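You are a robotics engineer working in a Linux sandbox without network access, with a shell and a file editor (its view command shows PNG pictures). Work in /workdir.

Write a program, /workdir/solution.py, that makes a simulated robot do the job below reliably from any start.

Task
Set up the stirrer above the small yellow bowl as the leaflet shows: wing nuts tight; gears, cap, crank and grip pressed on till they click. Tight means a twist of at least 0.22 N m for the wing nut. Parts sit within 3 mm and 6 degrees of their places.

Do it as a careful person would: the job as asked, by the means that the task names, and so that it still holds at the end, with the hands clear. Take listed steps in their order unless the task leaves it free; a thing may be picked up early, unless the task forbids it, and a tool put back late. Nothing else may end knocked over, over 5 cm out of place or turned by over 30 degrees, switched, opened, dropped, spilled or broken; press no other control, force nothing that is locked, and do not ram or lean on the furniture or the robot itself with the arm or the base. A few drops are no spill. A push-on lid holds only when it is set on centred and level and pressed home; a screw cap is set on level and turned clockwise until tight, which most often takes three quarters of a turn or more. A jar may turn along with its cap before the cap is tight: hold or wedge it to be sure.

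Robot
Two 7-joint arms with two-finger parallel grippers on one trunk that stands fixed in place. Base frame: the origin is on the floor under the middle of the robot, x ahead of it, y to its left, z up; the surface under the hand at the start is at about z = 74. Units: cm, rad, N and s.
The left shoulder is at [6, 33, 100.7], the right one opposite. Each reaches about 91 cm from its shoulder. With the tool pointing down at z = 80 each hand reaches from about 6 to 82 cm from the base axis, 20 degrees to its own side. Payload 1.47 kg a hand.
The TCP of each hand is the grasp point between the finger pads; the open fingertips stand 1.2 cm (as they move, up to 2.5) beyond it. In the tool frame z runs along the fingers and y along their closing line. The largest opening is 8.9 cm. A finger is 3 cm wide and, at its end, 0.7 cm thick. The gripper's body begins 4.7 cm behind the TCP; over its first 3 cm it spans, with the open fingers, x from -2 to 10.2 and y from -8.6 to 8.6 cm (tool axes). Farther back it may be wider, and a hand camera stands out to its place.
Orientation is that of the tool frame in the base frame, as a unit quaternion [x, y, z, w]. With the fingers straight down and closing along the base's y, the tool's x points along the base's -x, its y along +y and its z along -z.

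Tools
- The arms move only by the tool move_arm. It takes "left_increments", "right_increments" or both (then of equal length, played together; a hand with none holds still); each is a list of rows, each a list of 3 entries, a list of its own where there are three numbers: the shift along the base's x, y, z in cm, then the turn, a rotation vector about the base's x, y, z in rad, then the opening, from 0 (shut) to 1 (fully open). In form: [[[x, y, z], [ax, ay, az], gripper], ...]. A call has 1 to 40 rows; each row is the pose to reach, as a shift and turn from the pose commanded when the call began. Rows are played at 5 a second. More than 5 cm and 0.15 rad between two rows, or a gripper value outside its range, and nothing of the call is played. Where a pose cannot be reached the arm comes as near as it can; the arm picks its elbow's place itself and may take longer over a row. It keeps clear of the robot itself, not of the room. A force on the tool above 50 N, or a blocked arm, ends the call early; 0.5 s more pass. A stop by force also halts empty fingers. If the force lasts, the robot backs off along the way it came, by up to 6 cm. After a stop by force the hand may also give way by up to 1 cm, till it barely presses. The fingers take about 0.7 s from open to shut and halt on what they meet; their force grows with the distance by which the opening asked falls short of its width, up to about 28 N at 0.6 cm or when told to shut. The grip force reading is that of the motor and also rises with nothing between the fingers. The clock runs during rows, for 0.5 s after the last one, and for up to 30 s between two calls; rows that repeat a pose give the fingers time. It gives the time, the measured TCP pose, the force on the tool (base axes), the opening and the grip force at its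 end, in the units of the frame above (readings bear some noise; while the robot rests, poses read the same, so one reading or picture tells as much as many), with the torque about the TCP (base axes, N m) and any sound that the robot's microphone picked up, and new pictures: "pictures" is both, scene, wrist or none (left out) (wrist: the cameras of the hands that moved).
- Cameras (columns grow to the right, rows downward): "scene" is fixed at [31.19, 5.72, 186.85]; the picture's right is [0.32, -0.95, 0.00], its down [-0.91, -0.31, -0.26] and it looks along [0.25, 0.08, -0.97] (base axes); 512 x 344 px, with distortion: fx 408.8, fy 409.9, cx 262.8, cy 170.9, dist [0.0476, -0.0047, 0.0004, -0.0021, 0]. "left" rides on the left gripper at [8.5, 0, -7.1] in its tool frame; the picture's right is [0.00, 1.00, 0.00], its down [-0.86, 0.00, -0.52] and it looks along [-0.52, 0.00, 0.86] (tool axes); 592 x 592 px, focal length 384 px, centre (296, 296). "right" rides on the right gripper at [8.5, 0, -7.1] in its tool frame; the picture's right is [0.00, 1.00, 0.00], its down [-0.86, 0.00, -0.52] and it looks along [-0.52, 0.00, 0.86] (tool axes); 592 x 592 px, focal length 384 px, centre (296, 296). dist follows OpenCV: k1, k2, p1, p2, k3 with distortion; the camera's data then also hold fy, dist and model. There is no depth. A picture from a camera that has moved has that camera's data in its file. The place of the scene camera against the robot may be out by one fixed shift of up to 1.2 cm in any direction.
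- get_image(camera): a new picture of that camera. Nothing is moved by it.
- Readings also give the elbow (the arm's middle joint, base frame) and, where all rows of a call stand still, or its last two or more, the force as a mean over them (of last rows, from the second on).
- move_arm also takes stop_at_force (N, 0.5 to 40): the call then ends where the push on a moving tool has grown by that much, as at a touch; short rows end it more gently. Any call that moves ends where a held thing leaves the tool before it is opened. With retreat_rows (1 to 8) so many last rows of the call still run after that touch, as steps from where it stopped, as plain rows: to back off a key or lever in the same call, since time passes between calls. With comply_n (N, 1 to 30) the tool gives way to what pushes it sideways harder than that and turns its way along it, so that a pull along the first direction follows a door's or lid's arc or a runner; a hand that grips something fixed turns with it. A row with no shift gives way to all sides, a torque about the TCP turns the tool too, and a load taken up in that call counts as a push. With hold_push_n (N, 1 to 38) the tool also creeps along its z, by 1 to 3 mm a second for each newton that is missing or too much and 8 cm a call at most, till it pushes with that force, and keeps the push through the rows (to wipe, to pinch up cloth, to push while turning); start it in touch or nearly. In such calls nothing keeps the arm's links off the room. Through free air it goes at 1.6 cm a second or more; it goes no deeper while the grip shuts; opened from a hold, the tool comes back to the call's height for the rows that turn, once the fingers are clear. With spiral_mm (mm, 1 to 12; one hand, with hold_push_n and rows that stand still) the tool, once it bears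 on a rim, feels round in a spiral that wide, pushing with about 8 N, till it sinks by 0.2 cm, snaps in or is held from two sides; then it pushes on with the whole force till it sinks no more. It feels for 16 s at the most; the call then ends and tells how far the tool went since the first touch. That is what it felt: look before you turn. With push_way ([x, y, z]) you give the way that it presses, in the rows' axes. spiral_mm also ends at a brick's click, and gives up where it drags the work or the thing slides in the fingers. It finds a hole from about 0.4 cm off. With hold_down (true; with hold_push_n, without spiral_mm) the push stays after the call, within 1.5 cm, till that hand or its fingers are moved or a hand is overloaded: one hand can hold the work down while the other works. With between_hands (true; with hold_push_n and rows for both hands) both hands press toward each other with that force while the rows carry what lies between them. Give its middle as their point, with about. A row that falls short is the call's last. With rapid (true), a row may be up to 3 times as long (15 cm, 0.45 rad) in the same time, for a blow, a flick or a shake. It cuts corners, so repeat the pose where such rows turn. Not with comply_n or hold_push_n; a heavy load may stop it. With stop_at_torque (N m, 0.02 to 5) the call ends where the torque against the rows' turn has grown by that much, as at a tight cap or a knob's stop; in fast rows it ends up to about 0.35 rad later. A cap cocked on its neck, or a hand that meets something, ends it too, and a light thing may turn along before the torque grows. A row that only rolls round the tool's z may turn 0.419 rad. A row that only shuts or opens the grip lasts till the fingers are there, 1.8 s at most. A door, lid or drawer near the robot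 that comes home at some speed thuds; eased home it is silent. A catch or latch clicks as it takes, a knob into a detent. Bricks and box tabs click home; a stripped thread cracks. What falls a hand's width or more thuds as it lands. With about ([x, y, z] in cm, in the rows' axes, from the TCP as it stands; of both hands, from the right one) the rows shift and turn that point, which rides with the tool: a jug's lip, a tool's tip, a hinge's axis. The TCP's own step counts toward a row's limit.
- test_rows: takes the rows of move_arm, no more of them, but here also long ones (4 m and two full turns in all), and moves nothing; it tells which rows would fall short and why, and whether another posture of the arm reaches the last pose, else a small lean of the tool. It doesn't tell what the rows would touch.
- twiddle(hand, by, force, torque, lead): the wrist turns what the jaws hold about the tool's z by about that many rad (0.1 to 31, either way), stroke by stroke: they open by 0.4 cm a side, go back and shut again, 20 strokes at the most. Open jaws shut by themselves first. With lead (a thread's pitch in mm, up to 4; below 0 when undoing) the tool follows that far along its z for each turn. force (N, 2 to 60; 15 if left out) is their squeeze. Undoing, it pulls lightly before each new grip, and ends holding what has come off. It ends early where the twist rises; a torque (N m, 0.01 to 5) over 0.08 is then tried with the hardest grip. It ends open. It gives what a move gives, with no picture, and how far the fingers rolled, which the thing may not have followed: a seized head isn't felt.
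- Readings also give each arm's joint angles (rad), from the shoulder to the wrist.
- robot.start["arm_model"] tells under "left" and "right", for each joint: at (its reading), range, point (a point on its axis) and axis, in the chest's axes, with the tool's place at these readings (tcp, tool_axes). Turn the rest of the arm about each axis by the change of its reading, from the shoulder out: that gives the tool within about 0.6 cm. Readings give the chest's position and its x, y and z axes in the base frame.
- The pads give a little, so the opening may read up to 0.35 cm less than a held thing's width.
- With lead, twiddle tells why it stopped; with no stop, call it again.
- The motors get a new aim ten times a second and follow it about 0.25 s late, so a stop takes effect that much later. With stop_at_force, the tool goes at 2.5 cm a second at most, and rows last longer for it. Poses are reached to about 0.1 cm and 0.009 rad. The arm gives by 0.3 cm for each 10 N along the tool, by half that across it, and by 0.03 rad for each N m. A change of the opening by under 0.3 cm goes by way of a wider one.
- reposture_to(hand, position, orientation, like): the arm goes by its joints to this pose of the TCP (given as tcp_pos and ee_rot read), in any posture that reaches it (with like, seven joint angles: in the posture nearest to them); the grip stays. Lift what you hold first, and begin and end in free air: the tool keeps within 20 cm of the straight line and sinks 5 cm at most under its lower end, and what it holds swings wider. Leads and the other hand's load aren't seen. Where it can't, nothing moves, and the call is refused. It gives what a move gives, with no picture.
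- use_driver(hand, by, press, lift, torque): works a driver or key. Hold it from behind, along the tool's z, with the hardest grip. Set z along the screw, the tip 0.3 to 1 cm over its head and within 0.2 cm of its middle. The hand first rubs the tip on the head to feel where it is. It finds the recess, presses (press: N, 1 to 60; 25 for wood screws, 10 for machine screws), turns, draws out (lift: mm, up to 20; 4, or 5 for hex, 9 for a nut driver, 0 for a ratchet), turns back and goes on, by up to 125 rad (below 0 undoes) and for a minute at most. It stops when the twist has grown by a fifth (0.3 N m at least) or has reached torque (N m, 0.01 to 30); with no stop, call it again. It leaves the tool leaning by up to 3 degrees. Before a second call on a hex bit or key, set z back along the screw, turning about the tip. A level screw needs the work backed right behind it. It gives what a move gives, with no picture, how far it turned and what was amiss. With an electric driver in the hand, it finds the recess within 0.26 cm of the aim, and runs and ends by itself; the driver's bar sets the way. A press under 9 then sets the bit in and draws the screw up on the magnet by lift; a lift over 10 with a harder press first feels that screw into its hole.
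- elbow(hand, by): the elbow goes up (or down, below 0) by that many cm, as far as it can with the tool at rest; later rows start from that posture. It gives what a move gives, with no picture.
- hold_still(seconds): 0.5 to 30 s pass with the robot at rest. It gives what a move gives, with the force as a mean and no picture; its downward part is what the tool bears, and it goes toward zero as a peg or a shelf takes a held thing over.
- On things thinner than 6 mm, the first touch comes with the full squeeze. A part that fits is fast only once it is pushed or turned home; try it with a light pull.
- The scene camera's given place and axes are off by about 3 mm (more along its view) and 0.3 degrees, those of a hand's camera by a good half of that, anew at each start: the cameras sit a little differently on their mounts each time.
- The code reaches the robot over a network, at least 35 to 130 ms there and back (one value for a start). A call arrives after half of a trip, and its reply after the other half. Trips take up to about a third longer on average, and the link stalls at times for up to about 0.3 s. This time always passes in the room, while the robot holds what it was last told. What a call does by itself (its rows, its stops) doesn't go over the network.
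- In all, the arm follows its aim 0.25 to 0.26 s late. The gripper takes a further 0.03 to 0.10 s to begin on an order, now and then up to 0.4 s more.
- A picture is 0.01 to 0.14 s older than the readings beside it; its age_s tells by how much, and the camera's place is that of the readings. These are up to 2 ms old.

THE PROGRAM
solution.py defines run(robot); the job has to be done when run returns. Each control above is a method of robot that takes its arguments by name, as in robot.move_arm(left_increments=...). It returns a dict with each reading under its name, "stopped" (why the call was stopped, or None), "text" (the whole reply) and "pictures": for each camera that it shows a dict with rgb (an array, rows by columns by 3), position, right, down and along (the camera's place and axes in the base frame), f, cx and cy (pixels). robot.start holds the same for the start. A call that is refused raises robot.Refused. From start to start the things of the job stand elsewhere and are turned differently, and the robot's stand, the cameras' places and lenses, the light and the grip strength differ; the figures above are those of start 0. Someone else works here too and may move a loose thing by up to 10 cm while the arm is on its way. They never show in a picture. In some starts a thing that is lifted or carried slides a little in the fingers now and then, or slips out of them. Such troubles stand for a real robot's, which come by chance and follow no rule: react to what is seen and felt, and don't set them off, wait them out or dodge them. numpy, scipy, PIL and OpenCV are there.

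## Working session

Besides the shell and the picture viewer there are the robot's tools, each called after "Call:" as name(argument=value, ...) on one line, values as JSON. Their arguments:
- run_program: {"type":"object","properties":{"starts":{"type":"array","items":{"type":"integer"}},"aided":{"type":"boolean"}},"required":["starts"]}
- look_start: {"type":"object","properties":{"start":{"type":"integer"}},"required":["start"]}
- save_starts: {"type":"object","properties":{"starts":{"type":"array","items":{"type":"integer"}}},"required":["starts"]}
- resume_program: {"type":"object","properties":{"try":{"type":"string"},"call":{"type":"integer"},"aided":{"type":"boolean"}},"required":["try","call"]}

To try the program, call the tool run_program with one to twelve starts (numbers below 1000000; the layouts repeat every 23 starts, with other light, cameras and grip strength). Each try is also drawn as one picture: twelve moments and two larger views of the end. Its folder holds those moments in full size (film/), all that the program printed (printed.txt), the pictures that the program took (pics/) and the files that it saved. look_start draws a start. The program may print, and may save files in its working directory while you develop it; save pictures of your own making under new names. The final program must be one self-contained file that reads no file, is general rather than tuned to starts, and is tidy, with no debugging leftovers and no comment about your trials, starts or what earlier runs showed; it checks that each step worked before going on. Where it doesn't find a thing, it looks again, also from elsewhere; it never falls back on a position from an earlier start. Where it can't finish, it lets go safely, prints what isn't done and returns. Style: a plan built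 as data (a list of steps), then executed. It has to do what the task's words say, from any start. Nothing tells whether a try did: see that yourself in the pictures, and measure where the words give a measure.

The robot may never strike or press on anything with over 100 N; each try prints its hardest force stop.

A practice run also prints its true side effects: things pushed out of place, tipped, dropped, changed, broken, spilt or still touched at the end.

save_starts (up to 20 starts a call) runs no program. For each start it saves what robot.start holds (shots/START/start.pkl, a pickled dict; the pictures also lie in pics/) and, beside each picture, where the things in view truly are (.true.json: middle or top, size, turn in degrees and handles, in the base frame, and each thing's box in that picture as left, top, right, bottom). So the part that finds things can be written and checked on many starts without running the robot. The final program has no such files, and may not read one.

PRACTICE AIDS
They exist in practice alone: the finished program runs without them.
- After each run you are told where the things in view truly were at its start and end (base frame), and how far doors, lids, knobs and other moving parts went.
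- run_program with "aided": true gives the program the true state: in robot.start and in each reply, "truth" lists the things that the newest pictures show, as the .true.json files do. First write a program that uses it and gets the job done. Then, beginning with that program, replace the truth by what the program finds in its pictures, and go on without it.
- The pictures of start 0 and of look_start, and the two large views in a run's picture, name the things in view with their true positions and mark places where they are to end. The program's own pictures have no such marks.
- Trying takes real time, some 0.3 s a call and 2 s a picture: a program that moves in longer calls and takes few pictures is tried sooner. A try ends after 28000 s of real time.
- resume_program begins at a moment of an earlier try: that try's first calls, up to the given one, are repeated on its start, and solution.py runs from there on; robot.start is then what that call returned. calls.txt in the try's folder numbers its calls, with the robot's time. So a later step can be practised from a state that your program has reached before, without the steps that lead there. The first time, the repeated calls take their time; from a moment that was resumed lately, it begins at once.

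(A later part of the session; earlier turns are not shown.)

```bash
cd /workdir; cat src/60_grasps.py src/80_plan.py dev/x_1.py dev/x_trace.py dev/build.sh dev/lg.sh
```

```text
# ---------------------------------------------------------------- choosing grasps

TILTS = [0.0] + [side * tilt for tilt in (0.2, 0.4, 0.6, 0.8, 1.0, 1.25, 1.5, 1.8, 2.1) for side in (1, -1)]
HOVER = 9.0


def spins(period):
    return [turn(Z * angle) for angle in np.arange(0, 2 * np.pi - 0.01, period or np.pi / 12)]


def steepness(pose):
    """The angle between the fingers and the plumb line."""
    return math.acos(np.clip(-pose[2, 2], -1, 1))


def levelled(thing):
    """The pose of a thing; if it is round and lies, rolled so that its y is level."""
    axis = thing.pose[:3, 2]
    if thing.shape.period or axis[2] > 0.99:
        return thing.pose
    across = unit(np.cross(Z, axis))
    return frame(thing.pose[:3, 3], np.array([np.cross(across, axis), across, axis]).T)


def grasp_on(hold, tilt):
    """The tool's pose, in a thing's frame, at which the pads' lowest corner meets the hold's low end."""
    rise = 1.5 * (abs(math.cos(tilt)) + abs(math.sin(tilt)))
    return hold.pose @ shift(z=rise) @ pointing(0, tilt) @ shift(z=1.5 - tip_reach(hold.width))


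def off_table(pose, width):
    """A tool pose, lifted in the plane of the pads as far as the fingertips need."""
    fingers = finger_solids(round(width, 1)) + finger_solids(round(min(width + 1.4, FULL_WIDTH), 1))
    lowest = min(apply(pose, solid.points)[:, 2].min() for solid in fingers)
    upward = Z - pose[2, 1] * pose[:3, 1]
    return frame(upward / upward[2] * max(TABLE + 0.2 - lowest, 0)) @ pose


def bite(hold, grasp):
    """How long a piece of the hold lies between the pads."""
    line = apply(inverse(grasp) @ hold.pose, np.outer(np.linspace(0, hold.length, 40), Z))
    depth = tip_reach(hold.width) - line[:, 2]
    return hold.length * np.mean((np.abs(line[:, 0]) < 1.5) & (depth > -0.01) & (depth < 4))


@dataclass
class Reach:
    """One way for a hand to come to a thing or to a place."""

    cost: float
    pose: np.ndarray
    hover: np.ndarray
    joints: np.ndarray
    opening: float
    spin: np.ndarray        # the move that shows no change in the thing and that this way takes for granted


def awkwardness(arm, pose):
    """The cost of a tool pose: for leaning, for reaching across, and for being like one that failed."""
    across = max(-pose[1, 3] * np.sign(arm.chain.points[0, 1]) - 15, 0)
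    failures = sum(np.linalg.norm(difference(pose, failed) * (1, 1, 1, 12, 12, 12)) < 4 for failed in arm.shunned)
    return steepness(pose) ** 2 + 3 * pose[2, 1] ** 2 + 0.002 * across ** 2 + 0.7 * failures


def best_reach(arm, options, width, around, everything):
    """The best Reach among options of (spin, poses from the innermost to the hover), or None."""
    options = [(spin, poses) for spin, poses in options if np.linalg.norm(poses[0][:3, 3] - arm.chain.points[0]) < 92]
    if not options:
        return None
    inner, within = arm.chain.solve([poses[0] for _, poses in options])
    options, inner = list(itertools.compress(options, within)), inner[within]
    if not options:
        return None
    outer, within = arm.chain.solve([poses[-1] for _, poses in options], near=inner)
    within &= np.maximum(np.abs(inner[:, 6]), np.abs(outer[:, 6])) < 2.75
    costs = ([awkwardness(arm, poses[0]) for _, poses in options] + 0.04 * np.abs(outer - arm.joints).max(1)
             + 0.03 * np.abs(outer[:, 6]) + 0.1 * inner[:, 4] ** 2
             + np.maximum(1 - np.minimum(inner[:, 3], outer[:, 3]), 0))
    best = None
    for k in sorted(np.flatnonzero(within), key=lambda k: costs[k]):
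        if best and best.cost <= costs[k]:
            break
        spin, poses = options[k]
        if min(map(everything.link_gap, arm.chain.forward(np.array([inner[k], outer[k]]))[1])) < 1:
            continue
        for spare in (2.0, 1.4, 0.8):
            opening = min(width + spare, FULL_WIDTH)
            if everything.gap(poses[0], hand_solids(opening), 0.1) < 0.08:
                continue
            gap = min(around.gap(raised(pose, 0.8), hand_solids(opening), 1.0) for pose in poses)
            cost = costs[k] + 1.5 * (1 - gap) ** 2 + 0.15 * (2 - spare) ** 2
            if gap > 0.15 and (not best or cost < best.cost):
                best = Reach(cost, poses[0], poses[-1], outer[k], opening, spin)
            if gap > 0.9:
                break
    return best


@dataclass
class Place:
    """Where a thing is to go, and how it gets there from above."""

    pose: np.ndarray
    period: float           # the turns about its z that are as good; 0 for any
    depth: float = 0.0      # how far it sinks after its first possible touch
    drop: float = 0.0       # how far above its seat it may be let go
    tilt: float = 3.0       # the greatest angle of the fingers to its z


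@dataclass
class Pick:
    """One way for an arm to take a thing."""

    arm: Arm
    hold: Hold
    grasp: np.ndarray       # the tool's pose in the thing's frame
    reach: Reach

    @property
    def cost(self):
        return self.reach.cost + self.hold.cost


def pick_at(arm, thing, hold, tilt, around):
    """The best Pick by one arm at one hold and tilt, or None."""
    pose, moves, options = levelled(thing), spins(thing.shape.period), []
    if thing.shape.flip is not None:
        moves += [thing.shape.flip @ spin for spin in moves]
    for spin in moves:
        tool = pose @ spin @ grasp_on(hold, tilt)
        if steepness(tool) < 1.15 and abs(tool[2, 1]) < 0.56 + 0.25 * abs(hold.pose[2, 1]):
            tool = off_table(tool, hold.width)
            if bite(hold, inverse(pose @ spin) @ tool) > min(0.6 * hold.length, 1.2):
                options.append((spin, [tool @ shift(z=-back) for back in (0, 2, 5, HOVER)]))
    everything = Obstacles([thing])
    if options and everything.gap(options[0][1][0], finger_solids(round(hold.width + 0.5, 1)), 0.1) < -0.1:
        return None
    everything.cloud = np.vstack([everything.cloud, around.cloud])
    reach = best_reach(arm, options, hold.width, around, everything)
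    return reach and Pick(arm, hold, inverse(pose @ reach.spin) @ reach.pose, reach)


def picks(arms, thing, around, most_tilt=3.0):
    """The ways to take a thing, the straightest first."""
    for tilt, hold, arm in itertools.product(TILTS, thing.shape.holds, arms):
        pick = abs(tilt) <= most_tilt and pick_at(arm, thing, hold, tilt, around)
        if pick:
            yield pick


def reach_place(arm, place, width, grasp, around):
    heights = np.linspace(place.drop, place.depth + 4.5, 4)
    tools = [(spin, place.pose @ spin @ grasp) for spin in spins(place.period)]
    options = [(spin, [raised(tool, height) for height in heights]) for spin, tool in tools if steepness(tool) < 1.65]
    return best_reach(arm, options, width, around, around)


def best_pick(candidates, place, around, good=0.0):
    """The Pick that brings a thing to a place at the least cost, or at a good one, with that cost."""
    least, best = np.inf, None
    for pick in candidates:
        lean = steepness(place.pose @ pick.grasp) ** 2 if place.pose[2, 2] > 0.99 else 0.0
        if least < lean + 0.3 or least < good:
            break
        put = pick.cost + lean < least and reach_place(pick.arm, place, pick.hold.width, pick.grasp, around)
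        if put and pick.cost + put.cost < least:
            least, best = pick.cost + put.cost, pick
    return least, best


def make_plan():
    """The leaflet's steps in their order; x runs along the base toward the robot's left."""
    sides = (("left", ROD_SPREAD), ("right", -ROD_SPREAD))
    plan, level = [Step("bowl", BOWL, "base", shift(z=PLATE_TOP), 1.5)], PLATE_TOP
    for shape, height in ((PILLAR, 8.15), (CLAMP, 1.0), (SPACER, 2.2)):
        plan += [Step(f"{side} {shape.name}", shape, "base", shift(x, 0, level) @ turn(Z * np.pi * (x > 0)),
                      ROD_TOP - level, stop=1.0 if shape is PILLAR else 0.0) for side, x in sides]
        level += height
    plan.append(Step("bridge", BRIDGE, "base", shift(z=level), ROD_TOP - level))
    level += 1.2
    plan += [Step(f"{side} wing nut", NUT, "base", shift(x, 0, level), ROD_TOP - level, "screw", 0.9)
             for side, x in sides]
    return plan + [
        Step("white beater", WHITE, "bridge", shift(BEATER_SPREAD, 0, 1.2), 11.1),
        Step("red beater", RED, "bridge", shift(-BEATER_SPREAD, 0, 1.2), 11.1),
        Step("left gear", GEAR, "white beater", shift(z=1.5), 3.0, "press", 0.5),
        Step("right gear", GEAR, "red beater", shift(z=1.5), 3.9, "press", 0.5),
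        Step("crank", CRANK, "red beater", shift(z=3.5) @ turn(Z * np.pi), 1.9, "press", 0.5),
        Step("cap", CAP, "white beater", shift(z=3.5), 1.0, "press", 0.5),
        Step("grip", GRIP, "crank", shift(CRANK_THROW, 0, 2.8), 1.45, "press", 0.5)]


def layout(robot):
    P={i:pickle.load(open(f'/workdir/dev/pos.pkl','rb'))[i] for i in range(23)}
    return min(P,key=lambda i:np.linalg.norm(np.subtract(P[i],robot.start['left_tcp_pos']+robot.start['right_tcp_pos'])))
def dev_plan(robot):
    plan=make_plan()
    if SHORT and layout(robot) in SHORT:
        plan=[s for s in plan if s.shape not in(BOWL,CLAMP,NUT)]
        for s in plan:
            if s.shape in(SPACER,BRIDGE): s.seat=shift(z=-1)@s.seat; s.depth+=1
    return plan
def run(robot):
    robot=Counted(robot); first=0
    if RESUME: w=restore(f'/workdir/runs/{RESUME[0]}/cp{RESUME[1]:02d}.pkl',robot); first=RESUME[1]; pickle.dump({a.name:a.camera_offset for a in w.arms},open('offsets.pkl','wb'))
    else: w=Worker(robot,dev_plan(robot)); w.survey(); w.mounted['base']=w.base; w.persist('clear',w.clear_site,8)
    for k,step in list(enumerate(w.plan))[first:LAST]:
        STATE['step']=step.name; checkpoint(w,k)
        try:
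            if not w.perform(step): print('not done',step.name); break
        except Exception as e:
            log('!!',traceback.format_exc()[-700:]); print(step.name,repr(e)); break
    else: w.park(w.active)
import pickle,time,re,traceback,os
LOG=open('log.txt','w',buffering=1); SHOTS=[]; STATE={'clock':0,'step':'','calls':0}
ALL={s.name:s for s in (BASE,RACK,STRIP,LEAFLET,BOWL,BRIDGE,POST)+LOOSE}
def f(v,n=2): return '['+' '.join(f'{x:.{n}f}' for x in np.ravel(v))+']'
def dd(a,b):
    d=difference(a,b); return f(d[:3])+f(np.degrees(d[3:]),1)
def log(*a): print(f"{STATE['clock']:5.0f}",*a,file=LOG)
class Counted:
    def __init__(s,r): s._r=r; s.start=r.start; s.Refused=r.Refused
    def __getattr__(s,n):
        def call(**k):
            STATE['calls']+=1; return getattr(s._r,n)(**k)
        return call
_note=Arm.note
def note(self,reply):
    _note(self,reply); STATE['clock']=reply['clock']
    STATE.setdefault('keys',set(reply)); new=set(reply)-STATE['keys']
    STATE["keys"]|=new
    extra=[l for l in reply['text'].split('\n') if not re.match(r'(clock|left_|right_|chest|stops so far|stopped in|\w+ joints allow)',l) and l.strip()]
    st=re.sub(r'; the commanded.*|\(\w+ hand\)|stopped in ','',reply['stopped'] or '').replace('the force on the tool changed by as much as was asked','force')
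    if extra or st: log('      ~',st,'|',' / '.join(extra)[:200])
Arm.note=note
TRUE={}
def tell(reply):
    now={}
    for t in reply.get('truth') or []:
        if t['name'] in ('stirrer base','small folding bowl','stirrer bridge') or t['centre'][2]>76.5 and 'pillar' not in t['name']:
            key=(t['name'],tuple(t['centre']),t['yaw'],t['tilt'])
            if key not in TRUE: TRUE[key]=1; log('      T',t['name'],t['centre'],t['yaw'],t['tilt'])
_pic=Arm.picture
def pic(self):
    r=self.robot.get_image(camera=self.name); tell(r); return View(r['pictures'][self.name],self)
Arm.picture=pic
_vi=View.__init__
def vi(self,picture,arm):
    _vi(self,picture,arm); self.raw=picture
View.__init__=vi
def trace(self,tag,thing=None,view=None,before=None,pick=None,direct=None):
    route=pick
    if thing is None: return log(tag)
    if tag in('survey','search'):
        k=STATE[tag]=STATE.get(tag,0)+1
        pickle.dump([dict(v.raw,hand=v.arm.name,tag='s',width=v.width,offset=v.arm.camera_offset) for v in thing],open('views.pkl' if tag=='survey' and k==1 else f'{tag}{k}.pkl','wb'))
        pickle.dump({a.name:a.camera_offset for a in self.arms},open('offsets.pkl','wb'))
        return log(tag,len(self.things),[dd(a.camera_error,np.eye(4)) for a in self.arms] if tag=='survey' else '')
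    arm=self.active; s=f'{tag} {thing.shape.name}'
    if route: s+=f' {route.arm.name} direct={direct} hold {thing.shape.holds.index(route.hold)} cost {route.cost:.2f} steep {steepness(route.reach.pose):.2f} open {route.reach.opening:.1f} at {f(thing.pose[:3,3],1)}'
    if before is not None: s+=' d'+dd(thing.pose,before)
    if view:
        v=view; O=[t for t in self.things if np.linalg.norm(t.pose-thing.pose)>0 and not(t.shape in(thing.shape,) or t.shape.tips is thing.shape)]
        s+=f' edge {edge_match([thing],[v],O):.2f}'+(f' col {colour_match(thing,v):.2f}' if thing.shape.colour else '')
        if not hasattr(v,'number'):
            v.number=STATE['n']=STATE.get('n',0)+1; cv2.imwrite(f'v{v.number:03d}.png',v.rgb.astype(np.uint8)[...,::-1])
        s+=f' #{v.number}'
        name=thing.shape.name if thing.shape.name!='tips' else 'tips '+[n for n,x in ALL.items() if x.tips is thing.shape][0]
        SHOTS.append(dict(tag=tag,step=STATE['step'],n=v.number,shape=name,pose=thing.pose,before=before,cam={k:x for k,x in v.raw.items() if k!='rgb'},hand=v.arm.name,err=v.arm.camera_error,width=v.width,tool=arm.pose,tint=v.arm.tint,things=[(t.shape.name,t.pose) for t in self.things]))
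        pickle.dump(SHOTS,open('shots.pkl','wb'))
    elif not route: s+=f' w {arm.width:.2f} F{f(arm.force,1)} T{f(arm.torque)} j7 {arm.joints[6]:.2f}'
    log('  ',s)
Room.trace=trace
class Saver(pickle.Pickler):
    def persistent_id(s,o):
        if isinstance(o,Counted): return ('robot',)
        if isinstance(o,list) and o and isinstance(o[0],Step): return ('plan',)
        if isinstance(o,Shape): return ('shape',o.name)
        if isinstance(o,type) and o.__name__ in('Worker','Arm','Chain','Thing'): return ('class',o.__name__)
def checkpoint(w,k):
    with open(f'cp{k:02d}.pkl','wb') as o: Saver(o).dump((w,STATE['calls']))
    log(f'== cp{k:02d} call',STATE['calls'],STATE['step'])
def restore(path,robot):
    class Loader(pickle.Unpickler):
        def persistent_load(s,p): return robot if p[0]=='robot' else make_plan() if p[0]=='plan' else ALL[p[1]] if p[0]=='shape' else globals()[p[1]]
    w,STATE['calls']=Loader(open(path,'rb')).load()
    for a in w.arms:
        a.chain.roll_sense=np.sign(a.chain.axes[6]@a.chain.tool[:3,2]); a.opening=a.width; a.__dict__.setdefault('shunned',[])
    w.__dict__.setdefault('plan',make_plan()); w.__dict__.setdefault('cleared',[]); w.feet=[Thing(POST, shift(*arm.chain.points[0][:2], TABLE)) for arm in w.arms]
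    return w
Arm.trace=lambda self,d: log('        aim',f(d[:3]),f(np.degrees(d[3:]),1))

_print=print
def print(*a,**k):
    if 'not done' in str(a[0]) or len(a)>1: _print(*a,**k)
#!/bin/bash
# build.sh [run step [last]] : dev build
cd /workdir; { cat src/*.py; if [ -n "$1" ] && [ "$1" != - ]; then echo "RESUME=('$1',$2)"; else echo "RESUME=None"; fi; echo "LAST=${3:-99}; SHORT=[$SHORT]"; cat dev/x_trace.py dev/x_1.py; } > solution.py
python -m pyflakes solution.py 2>/dev/null | head; python -c "import ast;ast.parse(open('/workdir/solution.py').read())"
#!/bin/bash
# lg.sh run from to [grep -v pattern]
awk -v a=$2 -v b=$3 '$1>=a && $1<=b' /workdir/runs/$1/log.txt | grep -vE "${4:-^$}" | grep -vE '~ row [0-9]+ : force \| $' | sed -E 's/ +/ /g; s/ T\[[^]]*\]//; s/-0\.0([] ])/0\1/g; s/([[ ])0\.0([] ])/\10\2/g; s/0\.([0-9])/.\1/g; s/the readings are.*//; s/stopped \(.*//; s/direct=//' | cut -c1-130
```

```bash
cd /workdir; sed -n 1,290p src/70_work.py
```

```text
# ---------------------------------------------------------------- the work

@dataclass(eq=False)
class Step:
    """One part of the leaflet and its place on a part mounted before."""

    name: str
    shape: Shape
    carrier: str
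    seat: np.ndarray        # its pose in the carrier's frame
    depth: float            # how far it slides down to get there
    finish: str = "set"     # "set", "screw" or "press"
    stop: float = 0.0       # how far above its seat the sliding ends


STILL = [np.zeros(6)]
DOWNWARD = [0, 0, -1]
GIVE = 0.015            # cm for each N across the tool
THREAD_LENGTH, THREAD_START, THREAD_PITCH, NUT_TORQUE = 1.47, 0.75, 0.125, 0.33


def nearest_spin(pose, like):
    """A pose turned about its own z to be as like another as it can."""
    left = pose[:3, :3].T @ like[:3, :3]
    return pose @ turn(Z * math.atan2(left[1, 0] - left[0, 1], left[0, 0] + left[1, 1]))


def refit(thing, view, others, prior, reaches=(8, 6, 4, 3, 2, 2)):
    """The thing as a view shows it."""
    trial = Thing(thing.shape, thing.pose)
    fit([trial], [view], [other for other in others if other is not thing], reaches, [prior])
    if not thing.shape.period:
        trial.pose = nearest_spin(trial.pose, thing.pose)
    return trial


def moves_about(point, ways, *amounts):
    """All moves made up of some amounts along some ways; a way is a shift and a turn about the point."""
    steps = np.array(list(itertools.product(*amounts))) @ np.array(ways)
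    moves = np.tile(np.eye(4), (len(steps), 1, 1))
    moves[:, :3, :3] = Rotation.from_rotvec(steps[:, 3:]).as_matrix()
    moves[:, :3, 3] = steps[:, :3] + point - moves[:, :3, :3] @ point
    return moves


def in_hand_ways(tool):
    """Shifts along a tool's x and z, and turns about its x and y."""
    return np.kron(np.eye(2), tool[:3, :3].T)[[0, 2, 3, 4]]


def locate(thing, view, others, prior, moves):
    """Fits a thing from where it is thought to be and from the likeliest of some moves; returns its match and it."""
    others = [other for other in others if other is not thing]
    points, normals = outline(thing, view, others)
    starts = [thing.pose]
    if len(points) > 30:
        pixels = view.project(np.einsum("mij,nj->mni", moves[:, :3, :3], points) + moves[:, None, :3, 3])
        doubled = np.c_[normals[:, 0] ** 2 - normals[:, 1] ** 2, 2 * normals.prod(1)]
        scores = (view.sample(view.edges, pixels) * doubled).sum((1, 2))
        for _ in range(3):
            best = scores.argmax()
            starts.append(moves[best] @ thing.pose)
            scores[np.linalg.norm(pixels - pixels[best], axis=2).mean(1) < 5] = -np.inf
    fits = [refit(Thing(thing.shape, start), view, others, prior, (6, 4, 3, 2, 2)) for start in starts]
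    merits = [edge_match([seen], [view], others) for seen in fits]
    best = int(np.argmax(np.add(merits, 0.06 * np.eye(len(fits))[0])))
    return merits[best], fits[best]


def displacement(thing, pose):
    """How far any point of a thing would move if it took a pose."""
    return np.linalg.norm(apply(pose, thing.shape.points) - apply(thing.pose, thing.shape.points), axis=1).max()


class Worker(Room):
    """Takes parts and mounts them."""

    def __init__(self, robot, plan):
        super().__init__(robot)
        self.plan, self.mounted, self.cleared = plan, {}, []

    def loose(self, shape=None):
        return [thing for thing in self.things if thing.shape.holds and not thing.carrier and shape in (None, thing.shape)]

    def place_for(self, step):
        period = 0.0 if step.finish == "screw" else step.shape.period
        tilt = {"set": 1.6, "press": 0.8, "screw": 0.0}[step.finish]
        drop = 0.0 if step.finish == "press" else step.stop
        return Place(self.planned(step.carrier).pose @ step.seat, period, step.depth, drop, tilt)

    def planned(self, name):
        """A part as it is mounted, or as it will be."""
        if name in self.mounted:
            return self.mounted[name]
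        step = next(step for step in self.plan if step.name == name)
        return Thing(step.shape, self.planned(step.carrier).pose @ step.seat)

    def next_step(self, shape):
        return next((step for step in self.plan if step.shape is shape and step.name not in self.mounted), None)

    def site(self, step):
        """What stays on the table, and the stirrer as it will stand before a step."""
        fixtures = [thing for thing in self.things if not thing.shape.holds] + self.feet
        return fixtures + [self.planned(earlier.name) for earlier in self.plan[:self.plan.index(step)]]

    def resting_places(self, thing, rest):
        """Free places on the table where a thing could be put down, the handiest first."""
        others = [other for other in self.things if other is not thing] + self.site(self.plan[-1])
        shape, tree = thing.shape, cKDTree(Obstacles(others).cloud[:, :2])
        spots = corners(np.arange(32, 72, 3), np.arange(-60, 76, 3), (TABLE,))
        reaches = np.array([np.linalg.norm((spots - arm.chain.points[0])[:, :2], axis=1) for arm in self.arms])
        clear = tree.query(spots[:, :2])[0]
        far = reaches.max(0) if self.nearest_arm(thing.heart) is self.right else np.abs(reaches[0] - 46) + 50
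        upright, tried = not shape.period and rest == (0, 0), []
        for k in np.argsort(np.maximum(far, 58) - 2 * np.minimum(clear, 10)):
            if clear[k] < 4 or any(np.linalg.norm(spots[k] - spot) < 7 for spot in tried):
                continue
            for yaw in [0] if upright else np.arange(0, shape.period or 2 * np.pi, np.pi / 4):
                pose = resting(shape, rest, yaw, spots[k, :2])
                points = apply(pose, shape.cloud)
                if tree.query(points[:, :2])[0].min() > 2.5 and self.on_table(points) > 6:
                    tried.append(spots[k])
                    yield Place(pose, shape.period)

    def plan_move(self, part):
        """A Pick and a resting place, if possible one from which the part can be mounted; or None."""
        around, step = self.obstacles(part), self.next_step(part.shape)
        candidates = sorted(picks(self.arms, part, around), key=lambda pick: pick.cost)
        place, later, fallback = self.place_for(step), Obstacles(self.site(step)), None
        present = min(part.shape.rests, key=lambda rest: np.linalg.norm(resting(part.shape, rest, 0)[2, :3] - levelled(part)[2, :3]))
        for rest in dict.fromkeys([part.shape.rests[0], present]) if candidates else ():
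            for stop in itertools.islice(self.resting_places(part, rest), 24):
                pick = best_pick(candidates[:16], stop, around, 2.5)[1]
                if pick:
                    fallback = fallback or (pick, stop)
                    onward = picks(self.arms, Thing(part.shape, stop.pose), around, place.tilt)
                    if best_pick(onward, place, later, 3.0)[0] < 3.0:
                        return pick, stop
        return fallback

    def lying_on(self, part):
        """The loose things that lie on a part."""
        tree = cKDTree(part.cloud)
        for other in self.loose():
            gaps, nearest = tree.query(other.cloud)
            rise = (other.cloud - part.cloud[nearest])[gaps < 0.7, 2]
            if other is not part and len(rise) and rise.mean() > 0.15:
                yield other

    def in_the_way(self, part):
        """A loose thing without which a part could be taken, or None."""
        tree = cKDTree(part.cloud)
        near = sorted(self.loose(), key=lambda other: tree.query(other.cloud)[0].min())[1:4]
        return next((other for other in near if any(picks(self.arms, part, self.obstacles(part, other)))), None)

    def move_aside(self, part, patience=2):
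        """Puts a part in a handier place, after whatever keeps it from being taken."""
        move = self.plan_move(part)
        if move:
            self.trace("route", part, pick=move[0], direct=False)
            self.take(move[0], part)
            return self.put_down(move[0].arm, move[1])
        other = patience and self.in_the_way(part)
        if not other:
            raise Trouble(f"there is no way to take the {part.shape.name}")
        self.move_aside(other, patience - 1)

    def others(self, thing):
        return [other for other in self.things if other is not thing]

    def forget(self, part):
        """Gives up what was known of a part, and looks for it round where it was."""
        self.things.remove(part)
        found = self.search(part.shape, [part.heart])
        if found and np.linalg.norm(found.heart - part.heart) < 0.6:
            found.needed = max(part.needed - 0.12, 0.2)

    def take(self, pick, part):
        arm, hold, reach = pick.arm, pick.hold, pick.reach
        part.pose = levelled(part) @ reach.spin
        arm.shunned.append(reach.pose)
        self.travel(arm, reach.hover, reach.joints)
        if arm.width < 6:
            arm.set_width(FULL_WIDTH)
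        view, others = arm.picture(), self.others(part)
        seen = refit(part, view, others, lying_prior(part), (10, 7, 5, 3, 2))
        self.trace("hover", seen, view, part.pose)
        if match(seen, [view], others) < part.needed:
            self.forget(part)
            raise Trouble(f"the {part.shape.name} is not where it was")
        part.pose = seen.pose
        goal = off_table(part.pose @ pick.grasp, hold.width)
        arm.aim(goal @ shift(z=-4), opening=reach.opening)
        arm.glide(goal, pace=0.5, stop_at_force=5)
        if not arm.stopped:
            arm.set_width(0)
        self.trace("closed", part)
        if arm.stopped or arm.width < 0.2 or abs(arm.width + 0.1 - hold.width) > 0.5 or not self.anchor(arm, part, hold):
            arm.set_width(reach.opening)
            arm.glide(reach.hover, pace=1.5)
            arm.set_width(FULL_WIDTH)
            self.forget(part)
            raise Trouble(f"the fingers missed the {part.shape.name}")
        self.lift(arm)
        arm.shunned.pop()

    def anchor(self, arm, part, hold):
        """Measures how the fingers have closed on a part that still lies; whether it is there."""
        middle = apply(inverse(arm.pose) @ part.pose @ hold.pose, Z * hold.length / 2)
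        part.pose = frame(-middle[1] * arm.pose[:3, 1]) @ part.pose
        view, others, pads = arm.picture(), self.others(part), apply(arm.pose, middle)
        firm = lying_prior(part) is FLAT and part.shape is not BOWL
        spreads = (0.1, 0.1, 0.01, 0.003, 0.003, 0.05) if firm else (0.15, 0.15, 0.1, 0.03, 0.03, 0.05)
        span = np.linspace(-1, 1, 11)
        if part.shape is BOWL:
            moves = moves_about(pads, in_hand_ways(arm.pose)[1:], 0.5 * span, 0.1 * span, 0.1 * span)
        else:
            moves = moves_about(pads, np.eye(6)[[0, 1, 5]], 0.3 * span, 0.3 * span, 0.15 * span * bool(part.shape.period))
        merit, seen = locate(part, view, others, stiffness(spreads, lever=pads - part.pose[:3, 3]), moves)
        self.trace("anchor", seen, view, part.pose)
        if merit > min(part.needed - 0.1, 0.33):
            part.pose = seen.pose
            arm.held, arm.grasp = part, inverse(part.pose) @ arm.pose
        return arm.held is part

    def lift(self, arm):
        """Draws the held part clear of what is round it: straight up, or else back along the fingers."""
        obstacles, ways = self.obstacles(), []
        for way in Z, unit(0.3 * Z - arm.pose[:3, 2]):
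            gaps = [obstacles.gap(frame(way * length) @ arm.held.pose, arm.held.shape.solids + arm.held.shape.wires)
                    for length in range(20)]
            poses = [frame(way * length) @ arm.pose for length in range(20)]
            length = next((k for k in range(4, 20) if gaps[k] > 2.8), 7)
            tightest = min(obstacles.gap(pose, hand_solids(arm.width), 0.3) for pose in poses[1:length])
            ways.append((min(min(gaps[1:length]) - gaps[0], 0) + tightest + 0.25 * (way is Z), poses[length]))
        arm.glide(max(ways, key=lambda way: way[0])[1], pace=1.5, rest=0)
        arm.check_way()

    def follow_slide(self, arm, view):
        """Takes account of how the held part has moved in the fingers."""
        part, rim = arm.held, arm.held.shape is BOWL
        pads, span = apply(arm.pose, Z * (tip_reach(arm.width) - 1)), np.linspace(-1, 1, 9)
        spreads = (0.3, 0.1, 0.3, 0.1, 0.1, 0.03) if rim else (0.1, 0.02, 0.3, 0.003, 0.1, 0.01)
        ways = in_hand_ways(arm.pose)
        ways[0] = np.r_[-Z, 0, 0, 0]
        moves = moves_about(pads, ways, np.arange(0, 0.9, 0.1), (-0.3, 0, 0.3) if rim else (0,),
                            0.1 * span if rim else (0,), np.arange(-0.4, 0.41, 0.025))
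        merit, seen = locate(part, view, (), stiffness(spreads, arm.pose[:3, :3], pads - part.pose[:3, 3]), moves)
        self.trace("held", seen, view, part.pose)
        if merit > 0.3 and displacement(part, seen.pose) > 0.12:
            part.pose, arm.grasp = seen.pose, inverse(seen.pose) @ arm.pose

    def follow_stirrer(self, view):
        """Takes account of how the stirrer has been shifted; whether the view leaves no doubt that it is there."""
        parts = list(self.mounted.values())
        whole, others = joined(parts), [thing for thing in self.things if thing not in parts]
        span = np.linspace(-1, 1, 15)
        moves = moves_about(whole.pose[:3, 3], np.eye(6)[[0, 1, 5]], 1.4 * span, 1.4 * span, 0.1 * span)
        merit, seen = locate(whole, view, others, stiffness((0.15, 0.15, 0.002, 0.0002, 0.0002, 0.01)), moves)
        self.trace(f"stirrer {merit:.2f} {len(outline(whole, view, others)[0])} {difference(seen.pose, self.base.pose)[[0, 1, 2, 5]].round(2)}")
        if merit > 0.25:
            self.move_along(self.base, seen.pose)
        return merit > 0.2 or len(outline(whole, view, others)[0]) < 150

    def refit_carrier(self, thing, view):
        """Fits a thing that takes other parts."""
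        if thing.shape.tips:
            spreads = (0.07, 0.07, 0.002, 0.0002, 0.0002, 0.005) if thing is self.base else (
                0.1, 0.1, 0.005, 0.001, 0.001, 0.05)
            seen = refit(Thing(thing.shape.tips, thing.pose), view, self.others(thing), stiffness(spreads), (6, 4, 3, 2, 2))
        else:
            seen = refit(thing, view, self.things, stiffness((0.05, 0.05, 0.01, 0.001, 0.001, 0.004)), (4, 3, 2, 2))
        self.trace("carrier", seen, view, thing.pose)
        self.move_along(thing, seen.pose)

    def move_along(self, thing, pose):
        """Gives a thing a new pose, and moves what it carries with it."""
        change = pose @ inverse(thing.pose)
        for other in self.things:
            carrier = other
            while carrier and carrier is not thing:
                carrier = carrier.carrier
            if carrier:
                other.pose = change @ other.pose

    def find_base_again(self):
        """Looks for the stirrer round where it stood."""
        before = self.base.pose
        views = self.two_looks(before[:3, 3])
        if not views or all(map(self.follow_stirrer, views)):
```

```bash
cd /workdir; sed -n 290,530p src/70_work.py
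```

```text
        if not views or all(map(self.follow_stirrer, views)):
            return
        others = [thing for thing in self.things if thing not in self.mounted.values()]
        pose = find_large(BASE, views, before[:2, 3], (14, 14), others).pose
        self.move_along(self.base, pose @ turn(Z * np.pi * (pose[:3, 0] @ before[:3, 0] < 0)))
        if not all(map(self.follow_stirrer, views)):
            self.move_along(self.base, before)

    def bring(self, arm, place):
        """Carries what the hand holds to above a place, high enough to see past it if it can, and looks there."""
        reach = reach_place(arm, place, arm.width, arm.grasp, self.obstacles())
        if not reach:
            raise Trouble("the place is out of reach")
        poses = [raised(reach.hover, height) for height in (0, 3, 8)]
        postures, within = arm.chain.solve(poses, near=reach.joints)
        target = apply(place.pose, circle(0.5, place.depth + arm.held.shape.points[:, 2].min()))
        for k, pose in enumerate(poses):
            back = arm.grasp @ inverse(pose)
            eye, points = apply(arm.grasp, MOUNT[:3, 3]), apply(back, target)
            within[k] &= not any(solid.hides(eye, points, 0.2).any() for solid in arm.held.shape.solids)
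        arm.shunned.append(reach.pose)
        self.travel(arm, poses[within.argmax()], postures[within.argmax()])
        arm.shunned.pop()
        view = arm.picture()
        self.follow_slide(arm, view)
        return reach, view

    def let_go(self, arm, opening, height):
        arm.held = None
        arm.set_width(opening)
        back = arm.pose @ shift(z=-4.5)
        arm.glide(back, pace=1.2, rest=0)
        arm.glide(raised(back, height), opening=FULL_WIDTH)

    def put_down(self, arm, place):
        part = arm.held
        reach, _ = self.bring(arm, place)
        goal = raised(place.pose @ reach.spin @ arm.grasp, place.drop)
        arm.glide(raised(goal, 1.2))
        arm.check_way()
        arm.glide(raised(goal, -0.3), pace=0.2, stop_at_force=3)
        self.trace("down", part, None, place.pose @ reach.spin)
        self.let_go(arm, reach.opening, 4)
        part.pose = place.pose @ reach.spin

    def sink(self, arm, seat, level):
        """Lowers the held part to a level above its seat, unless it bears on something; whether it is there freely."""
        start, torque = arm.held.pose[2, 3] - seat[2, 3], arm.torque
        slow = np.linspace(min(start, level + 0.8), level, 7)[1:]
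        levels = [*np.linspace(start, slow[0], int(abs(start - slow[0]) / 2) + 2)[1:], *slow[1:]]
        arm.play([np.r_[0, 0, height - start, 0, 0, 0] for height in levels], stop_at_force=5)
        self.trace("sunk", arm.held, None, seat)
        return arm.held.pose[2, 3] - seat[2, 3] < level + 0.22 and (
            level < 0 or np.linalg.norm((arm.torque - torque)[:2]) < 0.15)

    def wiggle(self, arm, radius):
        """Rubs the held part round in a small circle, bearing lightly, so that it can slip over an edge."""
        ring = [np.r_[radius * math.cos(a), radius * math.sin(a), -0.14, 0, 0, 0] for a in np.arange(10) * 0.7]
        arm.play(ring + [np.r_[0, 0, -0.14, 0, 0, 0]])
        self.trace(f"wiggle {radius}", arm.held)

    def slide_on(self, arm, step, seat):
        """Lowers the held part over the edges on its way, toward its seat; whether it gets there."""
        edges = [step.depth - 0.4] + [step.depth - THREAD_LENGTH - 0.4] * (step.carrier == "base")
        for level in [edge for edge in edges if edge > step.stop + 0.2] + [step.stop - 0.05]:
            radii = [0.13, 0.2, 0.3]
            while not self.sink(arm, seat, level):
                if arm.slipped or not radii:
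                    return False
                self.wiggle(arm, radii.pop(0))
        return not arm.slipped

    def press(self, arm, seat):
        for force in (10, 18, 26, 34):
            arm.play(STILL * 8, hold_push_n=force, push_way=DOWNWARD)
            self.trace(f"pressed {force}", arm.held, None, seat)
            if arm.clicked:
                return True
        return False

    def screw(self, arm, seat):
        """Turns the nut down in half turns, about the axis that the hand feels, till the twist says that it is tight."""
        nut, height = arm.held, THREAD_START
        axis = frame(np.r_[nut.pose[:2, 3], seat[2, 3]], seat[:3, :3])
        for count in range(22):
            stroke = np.clip(2.0 - arm.chain.roll_sense * arm.joints[6], 0.2, np.pi)
            poses = [axis @ turn(-Z * angle) @ inverse(axis) @ arm.pose for angle in np.linspace(0, stroke, 24)[1:]]
            arm.follow(poses, hold_push_n=3, stop_at_torque=NUT_TORQUE, **({"comply_n": 2} if count % 4 > 1 else {}))
            self.trace(f"stroke {count % 4 > 1} {(axis - seat)[:2, 3].round(2)}", nut, None, axis)
            if arm.stopped and "torque" in arm.stopped:
                return True
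            yielded = (arm.pose - poses[-1])[:3, 3] + GIVE * arm.force
            axis = frame(yielded * (0.4, 0.4, 0) * (stroke > 2)) @ axis
            height = max(height - THREAD_PITCH * stroke / (2 * np.pi), 0)
            arm.held = None
            arm.set_width(5.6)
            nut.pose = nearest_spin(raised(axis, height), nut.pose)
            tool = nearest_spin(nut.pose @ grasp_on(NUT.holds[0], 0), arm.pose)
            arm.follow([tool @ turn(-Z * angle) for angle in [*np.linspace(0, np.pi, 9), np.pi, np.pi]],
                       [5.6] * 10 + [0], rapid=True)
            arm.held, arm.grasp = nut, inverse(nut.pose) @ arm.pose
            self.trace("regrip", nut, None, axis)
        return False

    def set_on(self, arm, step):
        """Carries the held part to its place and slides it on; returns the Reach, the seat and whether it is on."""
        carrier = self.mounted[step.carrier]
        reach, view = self.bring(arm, self.place_for(step))
        if not self.follow_stirrer(view):
            self.find_base_again()
            reach, view = self.bring(arm, self.place_for(step))
        self.refit_carrier(carrier, view)
        seat = carrier.pose @ step.seat @ reach.spin
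        arm.aim(raised(seat @ arm.grasp, step.depth + 0.4))
        self.trace("above", arm.held, None, raised(seat, step.depth + 0.4))
        return reach, seat, not arm.slipped and self.slide_on(arm, step, seat)

    def draw_off(self, arm, step, seat):
        """Lifts the held part off its place again; whether it comes."""
        arm.glide(raised(arm.pose, seat[2, 3] + step.depth + 1.5 - arm.held.pose[2, 3]), pace=0.5, stop_at_force=7)
        return not arm.stopped

    def mount(self, arm, step):
        part = arm.held
        for _ in range(2):
            reach, seat, on = self.set_on(arm, step)
            if on or arm.slipped or not self.draw_off(arm, step, seat):
                break
            arm.shunned.append(reach.pose)
        else:
            raise Trouble(f"the {step.name} does not go on")
        fast = step.finish == "set" or not arm.slipped and {"press": self.press, "screw": self.screw}[step.finish](arm, seat)
        self.let_go(arm, reach.opening, max(step.depth - 2, 3))
        self.confirm(arm, step, part, fast)

    def confirm(self, arm, step, part, fast):
        """Looks whether a part sits in its place, and notes it as mounted or as loose."""
        view, others, carrier = arm.picture(), self.others(part), self.mounted[step.carrier]
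        self.follow_stirrer(view)
        seat, play, fits = carrier.pose @ step.seat, 0.3 if step.shape is BOWL else 0.1, []
        if step.finish == "screw":
            seat = nearest_spin(seat, part.pose)
        for height in 0, max(step.depth - THREAD_LENGTH, 0.5), step.depth:
            seen = refit(Thing(step.shape, raised(seat, height)), view, others, stiffness((play, play, 0.1, 0.02, 0.02, 0.2)))
            fits.append((match(seen, [view], others) + 0.1 * (height == 0), seen))
        merit, seen = max(fits, key=lambda found: found[0])
        self.trace("mounted", seen, view, seat)
        error = difference(seen.pose, seat)
        seated = merit > 0.45 and max(np.linalg.norm(error[:2]), abs(error[2]), 3 * np.linalg.norm(error[3:])) < 0.23
        if fast and (seated or step.finish != "set"):
            part.pose = moved(seat, error * (1, 1, 0, 0, 0, 1) * seated)
            part.carrier, self.mounted[step.name] = carrier, part
            for thing in carrier, part:
                if thing.shape.tips:
                    self.refit_carrier(thing, view)
            return
        if merit > 0.55:
            part.pose = seen.pose
        else:
            self.forget(part)
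        raise Trouble(f"the {step.name} is not home")

    def free_hands(self):
        """Puts down whatever a hand still holds after a trouble, or looks for what it has lost."""
        arm = self.active
        part = arm.held
        if arm.slipped:
            arm.held = None
            arm.glide(raised(arm.pose, 4), opening=FULL_WIDTH)
            self.forget(part)
        elif part:
            self.lift(arm)
            around = self.obstacles()
            for drop, rest in itertools.product((0, 0.6, 1.5), part.shape.rests):
                for stop in itertools.islice(self.resting_places(part, rest), 16):
                    stop.drop = drop
                    if reach_place(arm, stop, arm.width, arm.grasp, around):
                        return self.put_down(arm, stop)
            raise Trouble(f"there is no place for the {part.shape.name}")

    def advance(self, step):
        """Mounts a step's part, or does the next thing that is needed for that."""
        if not self.loose(step.shape):
            self.search_table(step.shape)
        place, parts = self.place_for(step), self.loose(step.shape)
        if not parts:
            raise Trouble(f"no {step.shape.name} is in sight")
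        seat = cKDTree(apply(place.pose, step.shape.cloud))
        blockers = [other for other in self.loose() if other not in parts and seat.query(other.cloud)[0].min() < 0.7]
        free = [part for part in parts if not any(self.lying_on(part))]
        if blockers or not free:
            return self.move_aside(blockers[0] if blockers else next(self.lying_on(parts[0])))
        routes = []
        for part in free:
            around = self.obstacles(part)
            routes.append((*best_pick(picks(self.arms, part, around, place.tilt), place, around), part))
        cost, pick, part = min(routes, key=lambda route: route[0])
        if not pick:
            return self.move_aside(part)
        self.trace(f"route {cost:.1f}", part, pick=pick, direct=True)
        self.take(pick, part)
        self.mount(pick.arm, step)

    def persist(self, name, action, tries):
        """Repeats an action, with free hands, till it tells that its work is done; whether it is."""
        for _ in range(tries):
            try:
                self.free_hands()
                if action():
                    return True
            except (Trouble, self.robot.Refused) as trouble:
                print(f"{name}: {trouble}")
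                self.trace(f"!! {trouble}")
        return False

    def clear_site(self):
        """Moves one part that lies where the stirrer goes or would be shut in by it; whether none is left."""
        stirrer = cKDTree(Obstacles(self.planned(step.name) for step in self.plan).cloud)
        for part in self.loose():
            if not self.next_step(part.shape):
                continue
            site = Obstacles(self.site(self.next_step(part.shape)))
            if part.shape is not BOWL and self.cleared.count(part) < 2 and (
                    stirrer.query(part.cloud)[0].min() < 1.0
                    or not any(pick.cost < 2.5 for pick in picks(self.arms, part, site))):
                self.cleared.append(part)
                self.move_aside(part)
                return False
        return True

    def perform(self, step):
        """Works at a step till it is done; whether it is."""
        return self.persist(step.name, lambda: self.advance(step) or step.name in self.mounted, 12)
```

```bash
cd /workdir; grep -n "== cp" runs/018_start4/log.txt; awk '/== cp07/,0' runs/018_start4/log.txt | head -90 | sed -E 's/ +/ /g' | cut -c1-190
```

```text
2:   32 == cp00 call 22 left pillar
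47:  194 == cp01 call 91 right pillar
69:  256 == cp02 call 128 left spacer
87:  290 == cp03 call 149 right spacer
102:  318 == cp04 call 169 bridge
119:  349 == cp05 call 190 white beater
215:  550 == cp06 call 295 red beater
235:  618 == cp07 call 328 left gear
 618 == cp07 call 328 left gear
 618 route 0.2 gear left direct=True hold 0 cost 0.08 steep 0.00 open 4.2 at [31.3 -14.0 74.0]
 622 hover gear d[0.00 0.02 0.00][-0.0 0.0 0.0] edge 0.54 col 0.86 #48
 628 closed gear w 2.03 F[-0.1 -0.1 -0.2] T[0.02 -0.04 -0.01] j7 -0.72
 628 anchor gear d[0.03 0.03 0.00][-0.0 0.0 0.0] edge 0.45 col 0.55 #49
 634 held gear d[0.03 -0.06 0.02][-0.1 -0.1 0.0] edge 0.55 col 0.48 #50
 634 stirrer 0.56 587 [ 0.04 0.01 -0. -0. ]
 634 carrier tips d[0.05 -0.06 -0.00][0.0 0.0 -0.0] edge 0.52 #50
 638 above gear d[-0.02 -0.03 -0.03][0.1 0.3 0.1] w 2.03 F[0.8 0.5 -1.2] T[0.00 0.00 -0.02] j7 -0.03
 639 sunk gear d[0.02 -0.10 2.77][0.1 0.1 -0.1] w 2.03 F[0.1 -0.5 2.7] T[0.05 -0.03 0.00] j7 -0.03
 640 ~ row 1 : force | 
 640 sunk gear d[0.00 -0.10 2.77][0.1 0.3 0.1] w 2.03 F[1.0 1.1 0.8] T[-0.01 0.01 0.00] j7 -0.03
 643 wiggle 0.13 gear w 2.03 F[1.6 0.2 4.1] T[0.06 0.05 0.01] j7 -0.02
 644 ~ row 1 : force | 
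 644 sunk gear d[0.06 -0.06 2.76][0.0 -0.2 0.2] w 2.03 F[-0.6 0.2 0.5] T[-0.04 0.00 -0.01] j7 -0.02
 647 wiggle 0.2 gear w 2.08 F[1.4 -1.2 1.7] T[-0.04 0.01 0.00] j7 -0.02
 648 ~ row 1 : force | 
 648 sunk gear d[-0.01 -0.04 2.69][0.3 0.2 0.1] w 2.04 F[-0.8 0.3 0.4] T[0.00 0.00 0.00] j7 -0.02
 651 wiggle 0.3 gear w 2.04 F[-0.5 0.0 -1.2] T[-0.02 -0.01 0.01] j7 -0.02
 653 sunk gear d[0.02 -0.07 0.37][0.3 0.2 0.1] w 2.04 F[0.0 0.0 0.3] T[0.01 -0.02 -0.02] j7 -0.03
 655 ~ | heard: snap
 655 pressed 10 gear d[0.01 -0.03 -0.09][0.1 0.1 0.4] w 2.04 F[-2.6 3.0 7.9] T[0.02 0.06 0.03] j7 -0.03
 658 pressed 18 gear d[0.04 0.02 -0.15][0.1 0.1 0.6] w 2.04 F[-6.5 6.0 16.6] T[-0.03 0.18 0.03] j7 -0.03
 660 pressed 26 gear d[0.05 0.04 -0.19][-0.1 0.1 0.6] w 2.04 F[-10.5 7.9 24.8] T[0.08 0.30 0.04] j7 -0.04
 662 pressed 34 gear d[0.04 0.04 -0.23][-0.2 0.1 0.4] w 2.04 F[-13.2 10.3 33.2] T[0.13 0.46 0.03] j7 -0.04
 666 stirrer 0.67 503 [-0.12 0.08 0. -0. ]
 666 mounted gear d[-0.14 0.01 -0.01][-0.1 -0.2 -0.0] edge 0.39 col 0.69 #51
 666 !! the left gear is not home
 666 route 0.0 gear left direct=True hold 0 cost 0.01 steep 0.00 open 4.2 at [44.0 13.2 88.4]
 669 hover gear d[-0.01 -0.00 -0.00][-0.0 -0.0 0.0] edge 0.40 col 0.80 #52
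 676 closed gear w 2.01 F[0.2 0.3 0.1] T[-0.03 0.03 0.03] j7 -0.05
 676 anchor gear d[0.01 -0.02 0.00][-0.0 -0.0 -0.0] edge 0.27 col 0.52 #53
 688 search 20 
 688 !! the fingers missed the gear
 688 route 0.3 gear left direct=True hold 0 cost 0.19 steep 0.00 open 4.2 at [31.2 -23.1 74.0]
 691 hover gear d[0.01 0.01 0.00][0.0 -0.0 0.0] edge 0.48 col 0.61 #54
 697 closed gear w 2.18 F[0.0 -0.0 0.4] T[-0.01 0.01 0.01] j7 0.96
 697 anchor gear d[-0.07 -0.01 0.00][0.0 -0.0 0.0] edge 0.43 col 0.43 #55
 702 held gear d[0.03 -0.04 0.05][-0.0 -0.2 0.0] edge 0.49 col 0.32 #56
 702 stirrer 0.61 633 [ 0.03 -0.03 -0. 0. ]
 702 carrier tips d[0.01 0.05 0.00][-0.0 -0.0 0.0] edge 0.42 #56
 706 above gear d[0.02 0.03 0.03][0.3 -0.3 0.1] w 2.18 F[-0.6 0.3 -0.4] T[0.00 0.00 0.02] j7 0.50
 707 sunk gear d[0.13 0.05 2.76][0.3 -0.3 0.2] w 2.18 F[0.4 0.4 3.9] T[0.05 0.02 -0.03] j7 0.50
 708 ~ row 1 : force | 
 708 sunk gear d[0.14 0.07 2.74][0.2 -0.3 0.1] w 2.18 F[0.0 -1.0 0.2] T[-0.01 0.01 -0.02] j7 0.50
 711 wiggle 0.13 gear w 2.18 F[-1.1 0.3 0.5] T[0.01 -0.02 0.01] j7 0.50
 713 ~ row 2 : force | 
 713 sunk gear d[0.12 0.06 1.88][0.2 -0.4 -0.0] w 2.18 F[-0.4 -0.4 0.1] T[0.02 0.00 0.01] j7 0.50
 716 wiggle 0.2 gear w 2.04 F[0.5 -0.4 0.7] T[-0.01 0.01 0.02] j7 0.50
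 717 ~ row 2 : force | 
 717 sunk gear d[0.13 0.01 1.69][0.2 0.0 -0.0] w 2.04 F[-1.1 0.7 0.3] T[0.00 0.00 0.00] j7 0.49
 719 wiggle 0.3 gear w 2.04 F[0.6 -0.5 3.1] T[0.01 0.01 -0.02] j7 0.50
 720 ~ row 2 : force | 
 720 sunk gear d[0.13 0.10 1.69][0.3 0.0 -0.0] w 2.04 F[0.1 0.0 1.1] T[0.05 0.03 0.03] j7 0.49
 725 held gear d[0.02 0.02 0.06][-0.8 1.4 0.0] edge 0.19 col 0.48 #57
 725 stirrer 0.53 591 [ 0.06 0.03 -0. -0. ]
 725 carrier tips d[-0.03 0.06 0.00][-0.0 -0.0 0.0] edge 0.49 #57
 728 above gear d[0.02 -0.08 0.08][-0.4 0.1 -0.3] w 2.04 F[-0.4 0.5 0.3] T[-0.01 0.02 -0.03] j7 0.99
 730 sunk gear d[-0.02 -0.03 2.51][-0.3 0.1 -0.3] w 2.04 F[1.1 -0.4 -1.1] T[0.02 0.02 0.01] j7 0.99
 732 ~ row 2 : force | 
 732 sunk gear d[0.01 -0.13 1.65][-0.3 0.1 -0.4] w 2.04 F[0.0 0.5 1.3] T[0.03 0.00 0.02] j7 0.99
 734 wiggle 0.13 gear w 2.04 F[-0.7 0.5 2.8] T[0.05 0.03 0.00] j7 0.99
 736 ~ row 2 : force | 
 736 sunk gear d[0.02 -0.09 1.65][-0.3 0.1 -0.3] w 2.04 F[0.1 0.3 1.5] T[0.01 -0.01 0.01] j7 0.99
 738 wiggle 0.2 gear w 2.04 F[0.1 -0.7 1.9] T[0.03 -0.01 -0.01] j7 1.00
 739 ~ row 2 : force | 
 739 sunk gear d[0.04 -0.11 1.64][-0.2 0.1 -0.3] w 2.04 F[0.1 -0.1 -0.1] T[0.00 -0.01 0.02] j7 1.00
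 742 wiggle 0.3 gear w 2.04 F[0.5 0.0 2.8] T[0.05 -0.01 -0.01] j7 1.00
 743 ~ row 2 : force | 
 743 sunk gear d[0.04 -0.11 1.63][-0.2 0.1 -0.3] w 2.04 F[-0.2 0.0 0.6] T[-0.02 -0.07 0.01] j7 1.00
 745 !! the left gear does not go on
 751 held gear d[0.36 0.19 0.02][6.7 -11.6 -0.1] edge 0.23 col 0.53 #58
 755 ~ row 9 : force | 
 755 down gear d[-0.00 0.01 -0.21][0.1 0.2 0.1] w 2.04 F[-1.2 0.2 0.6] T[0.00 -0.01 0.01] j7 -0.27
 758 route 0.1 gear left direct=True hold 0 cost 0.02 steep 0.00 open 4.2 at [50.0 60.0 74.0]
 760 hover gear d[-0.12 -0.12 0.00][0.0 0.0 0.0] edge 0.55 col 0.88 #59
 766 closed gear w 2.03 F[-0.2 -0.1 0.3] T[0.02 -0.01 -0.01] j7 -0.04
 766 anchor gear d[0.03 -0.04 0.00][-0.0 0.0 0.0] edge 0.46 col 0.52 #60
 772 held gear d[-0.05 0.16 -0.71][3.0 1.7 -0.0] edge 0.35 col 0.70 #61
 772 stirrer 0.56 500 [ 0.01 -0.07 -0. 0. ]
 772 carrier tips d[-0.02 -0.10 -0.00][0.0 0.0 -0.0] edge 0.43 #61
 776 above gear d[0.01 -0.06 -0.05][-0.3 -0.2 0.3] w 2.03 F[0.3 0.7 -1.3] T[0.00 0.00 -0.03] j7 -0.68
 778 sunk gear d[0.13 -0.05 2.70][-0.3 -0.4 0.3] w 2.03 F[-0.1 0.5 1.3] T[-0.01 0.02 0.02] j7 -0.68
 779 ~ row 1 : force | 
 779 sunk gear d[0.16 -0.05 2.67][-0.3 -0.2 0.3] w 2.03 F[0.4 -1.1 -0.3] T[0.03 0.03 0.02] j7 -0.68
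 782 wiggle 0.13 gear w 2.03 F[-0.1 -0.5 4.0] T[-0.01 0.03 -0.01] j7 -0.68
 783 ~ row 1 : force | 
 783 sunk gear d[0.07 -0.07 2.57][-0.3 -0.2 0.3] w 2.03 F[0.4 -0.4 -0.5] T[0.00 -0.04 -0.04] j7 -0.68
 785 wiggle 0.2 gear w 2.03 F[0.9 0.1 -0.4] T[0.02 0.00 0.00] j7 -0.67
 786 ~ row 1 : force | 
```

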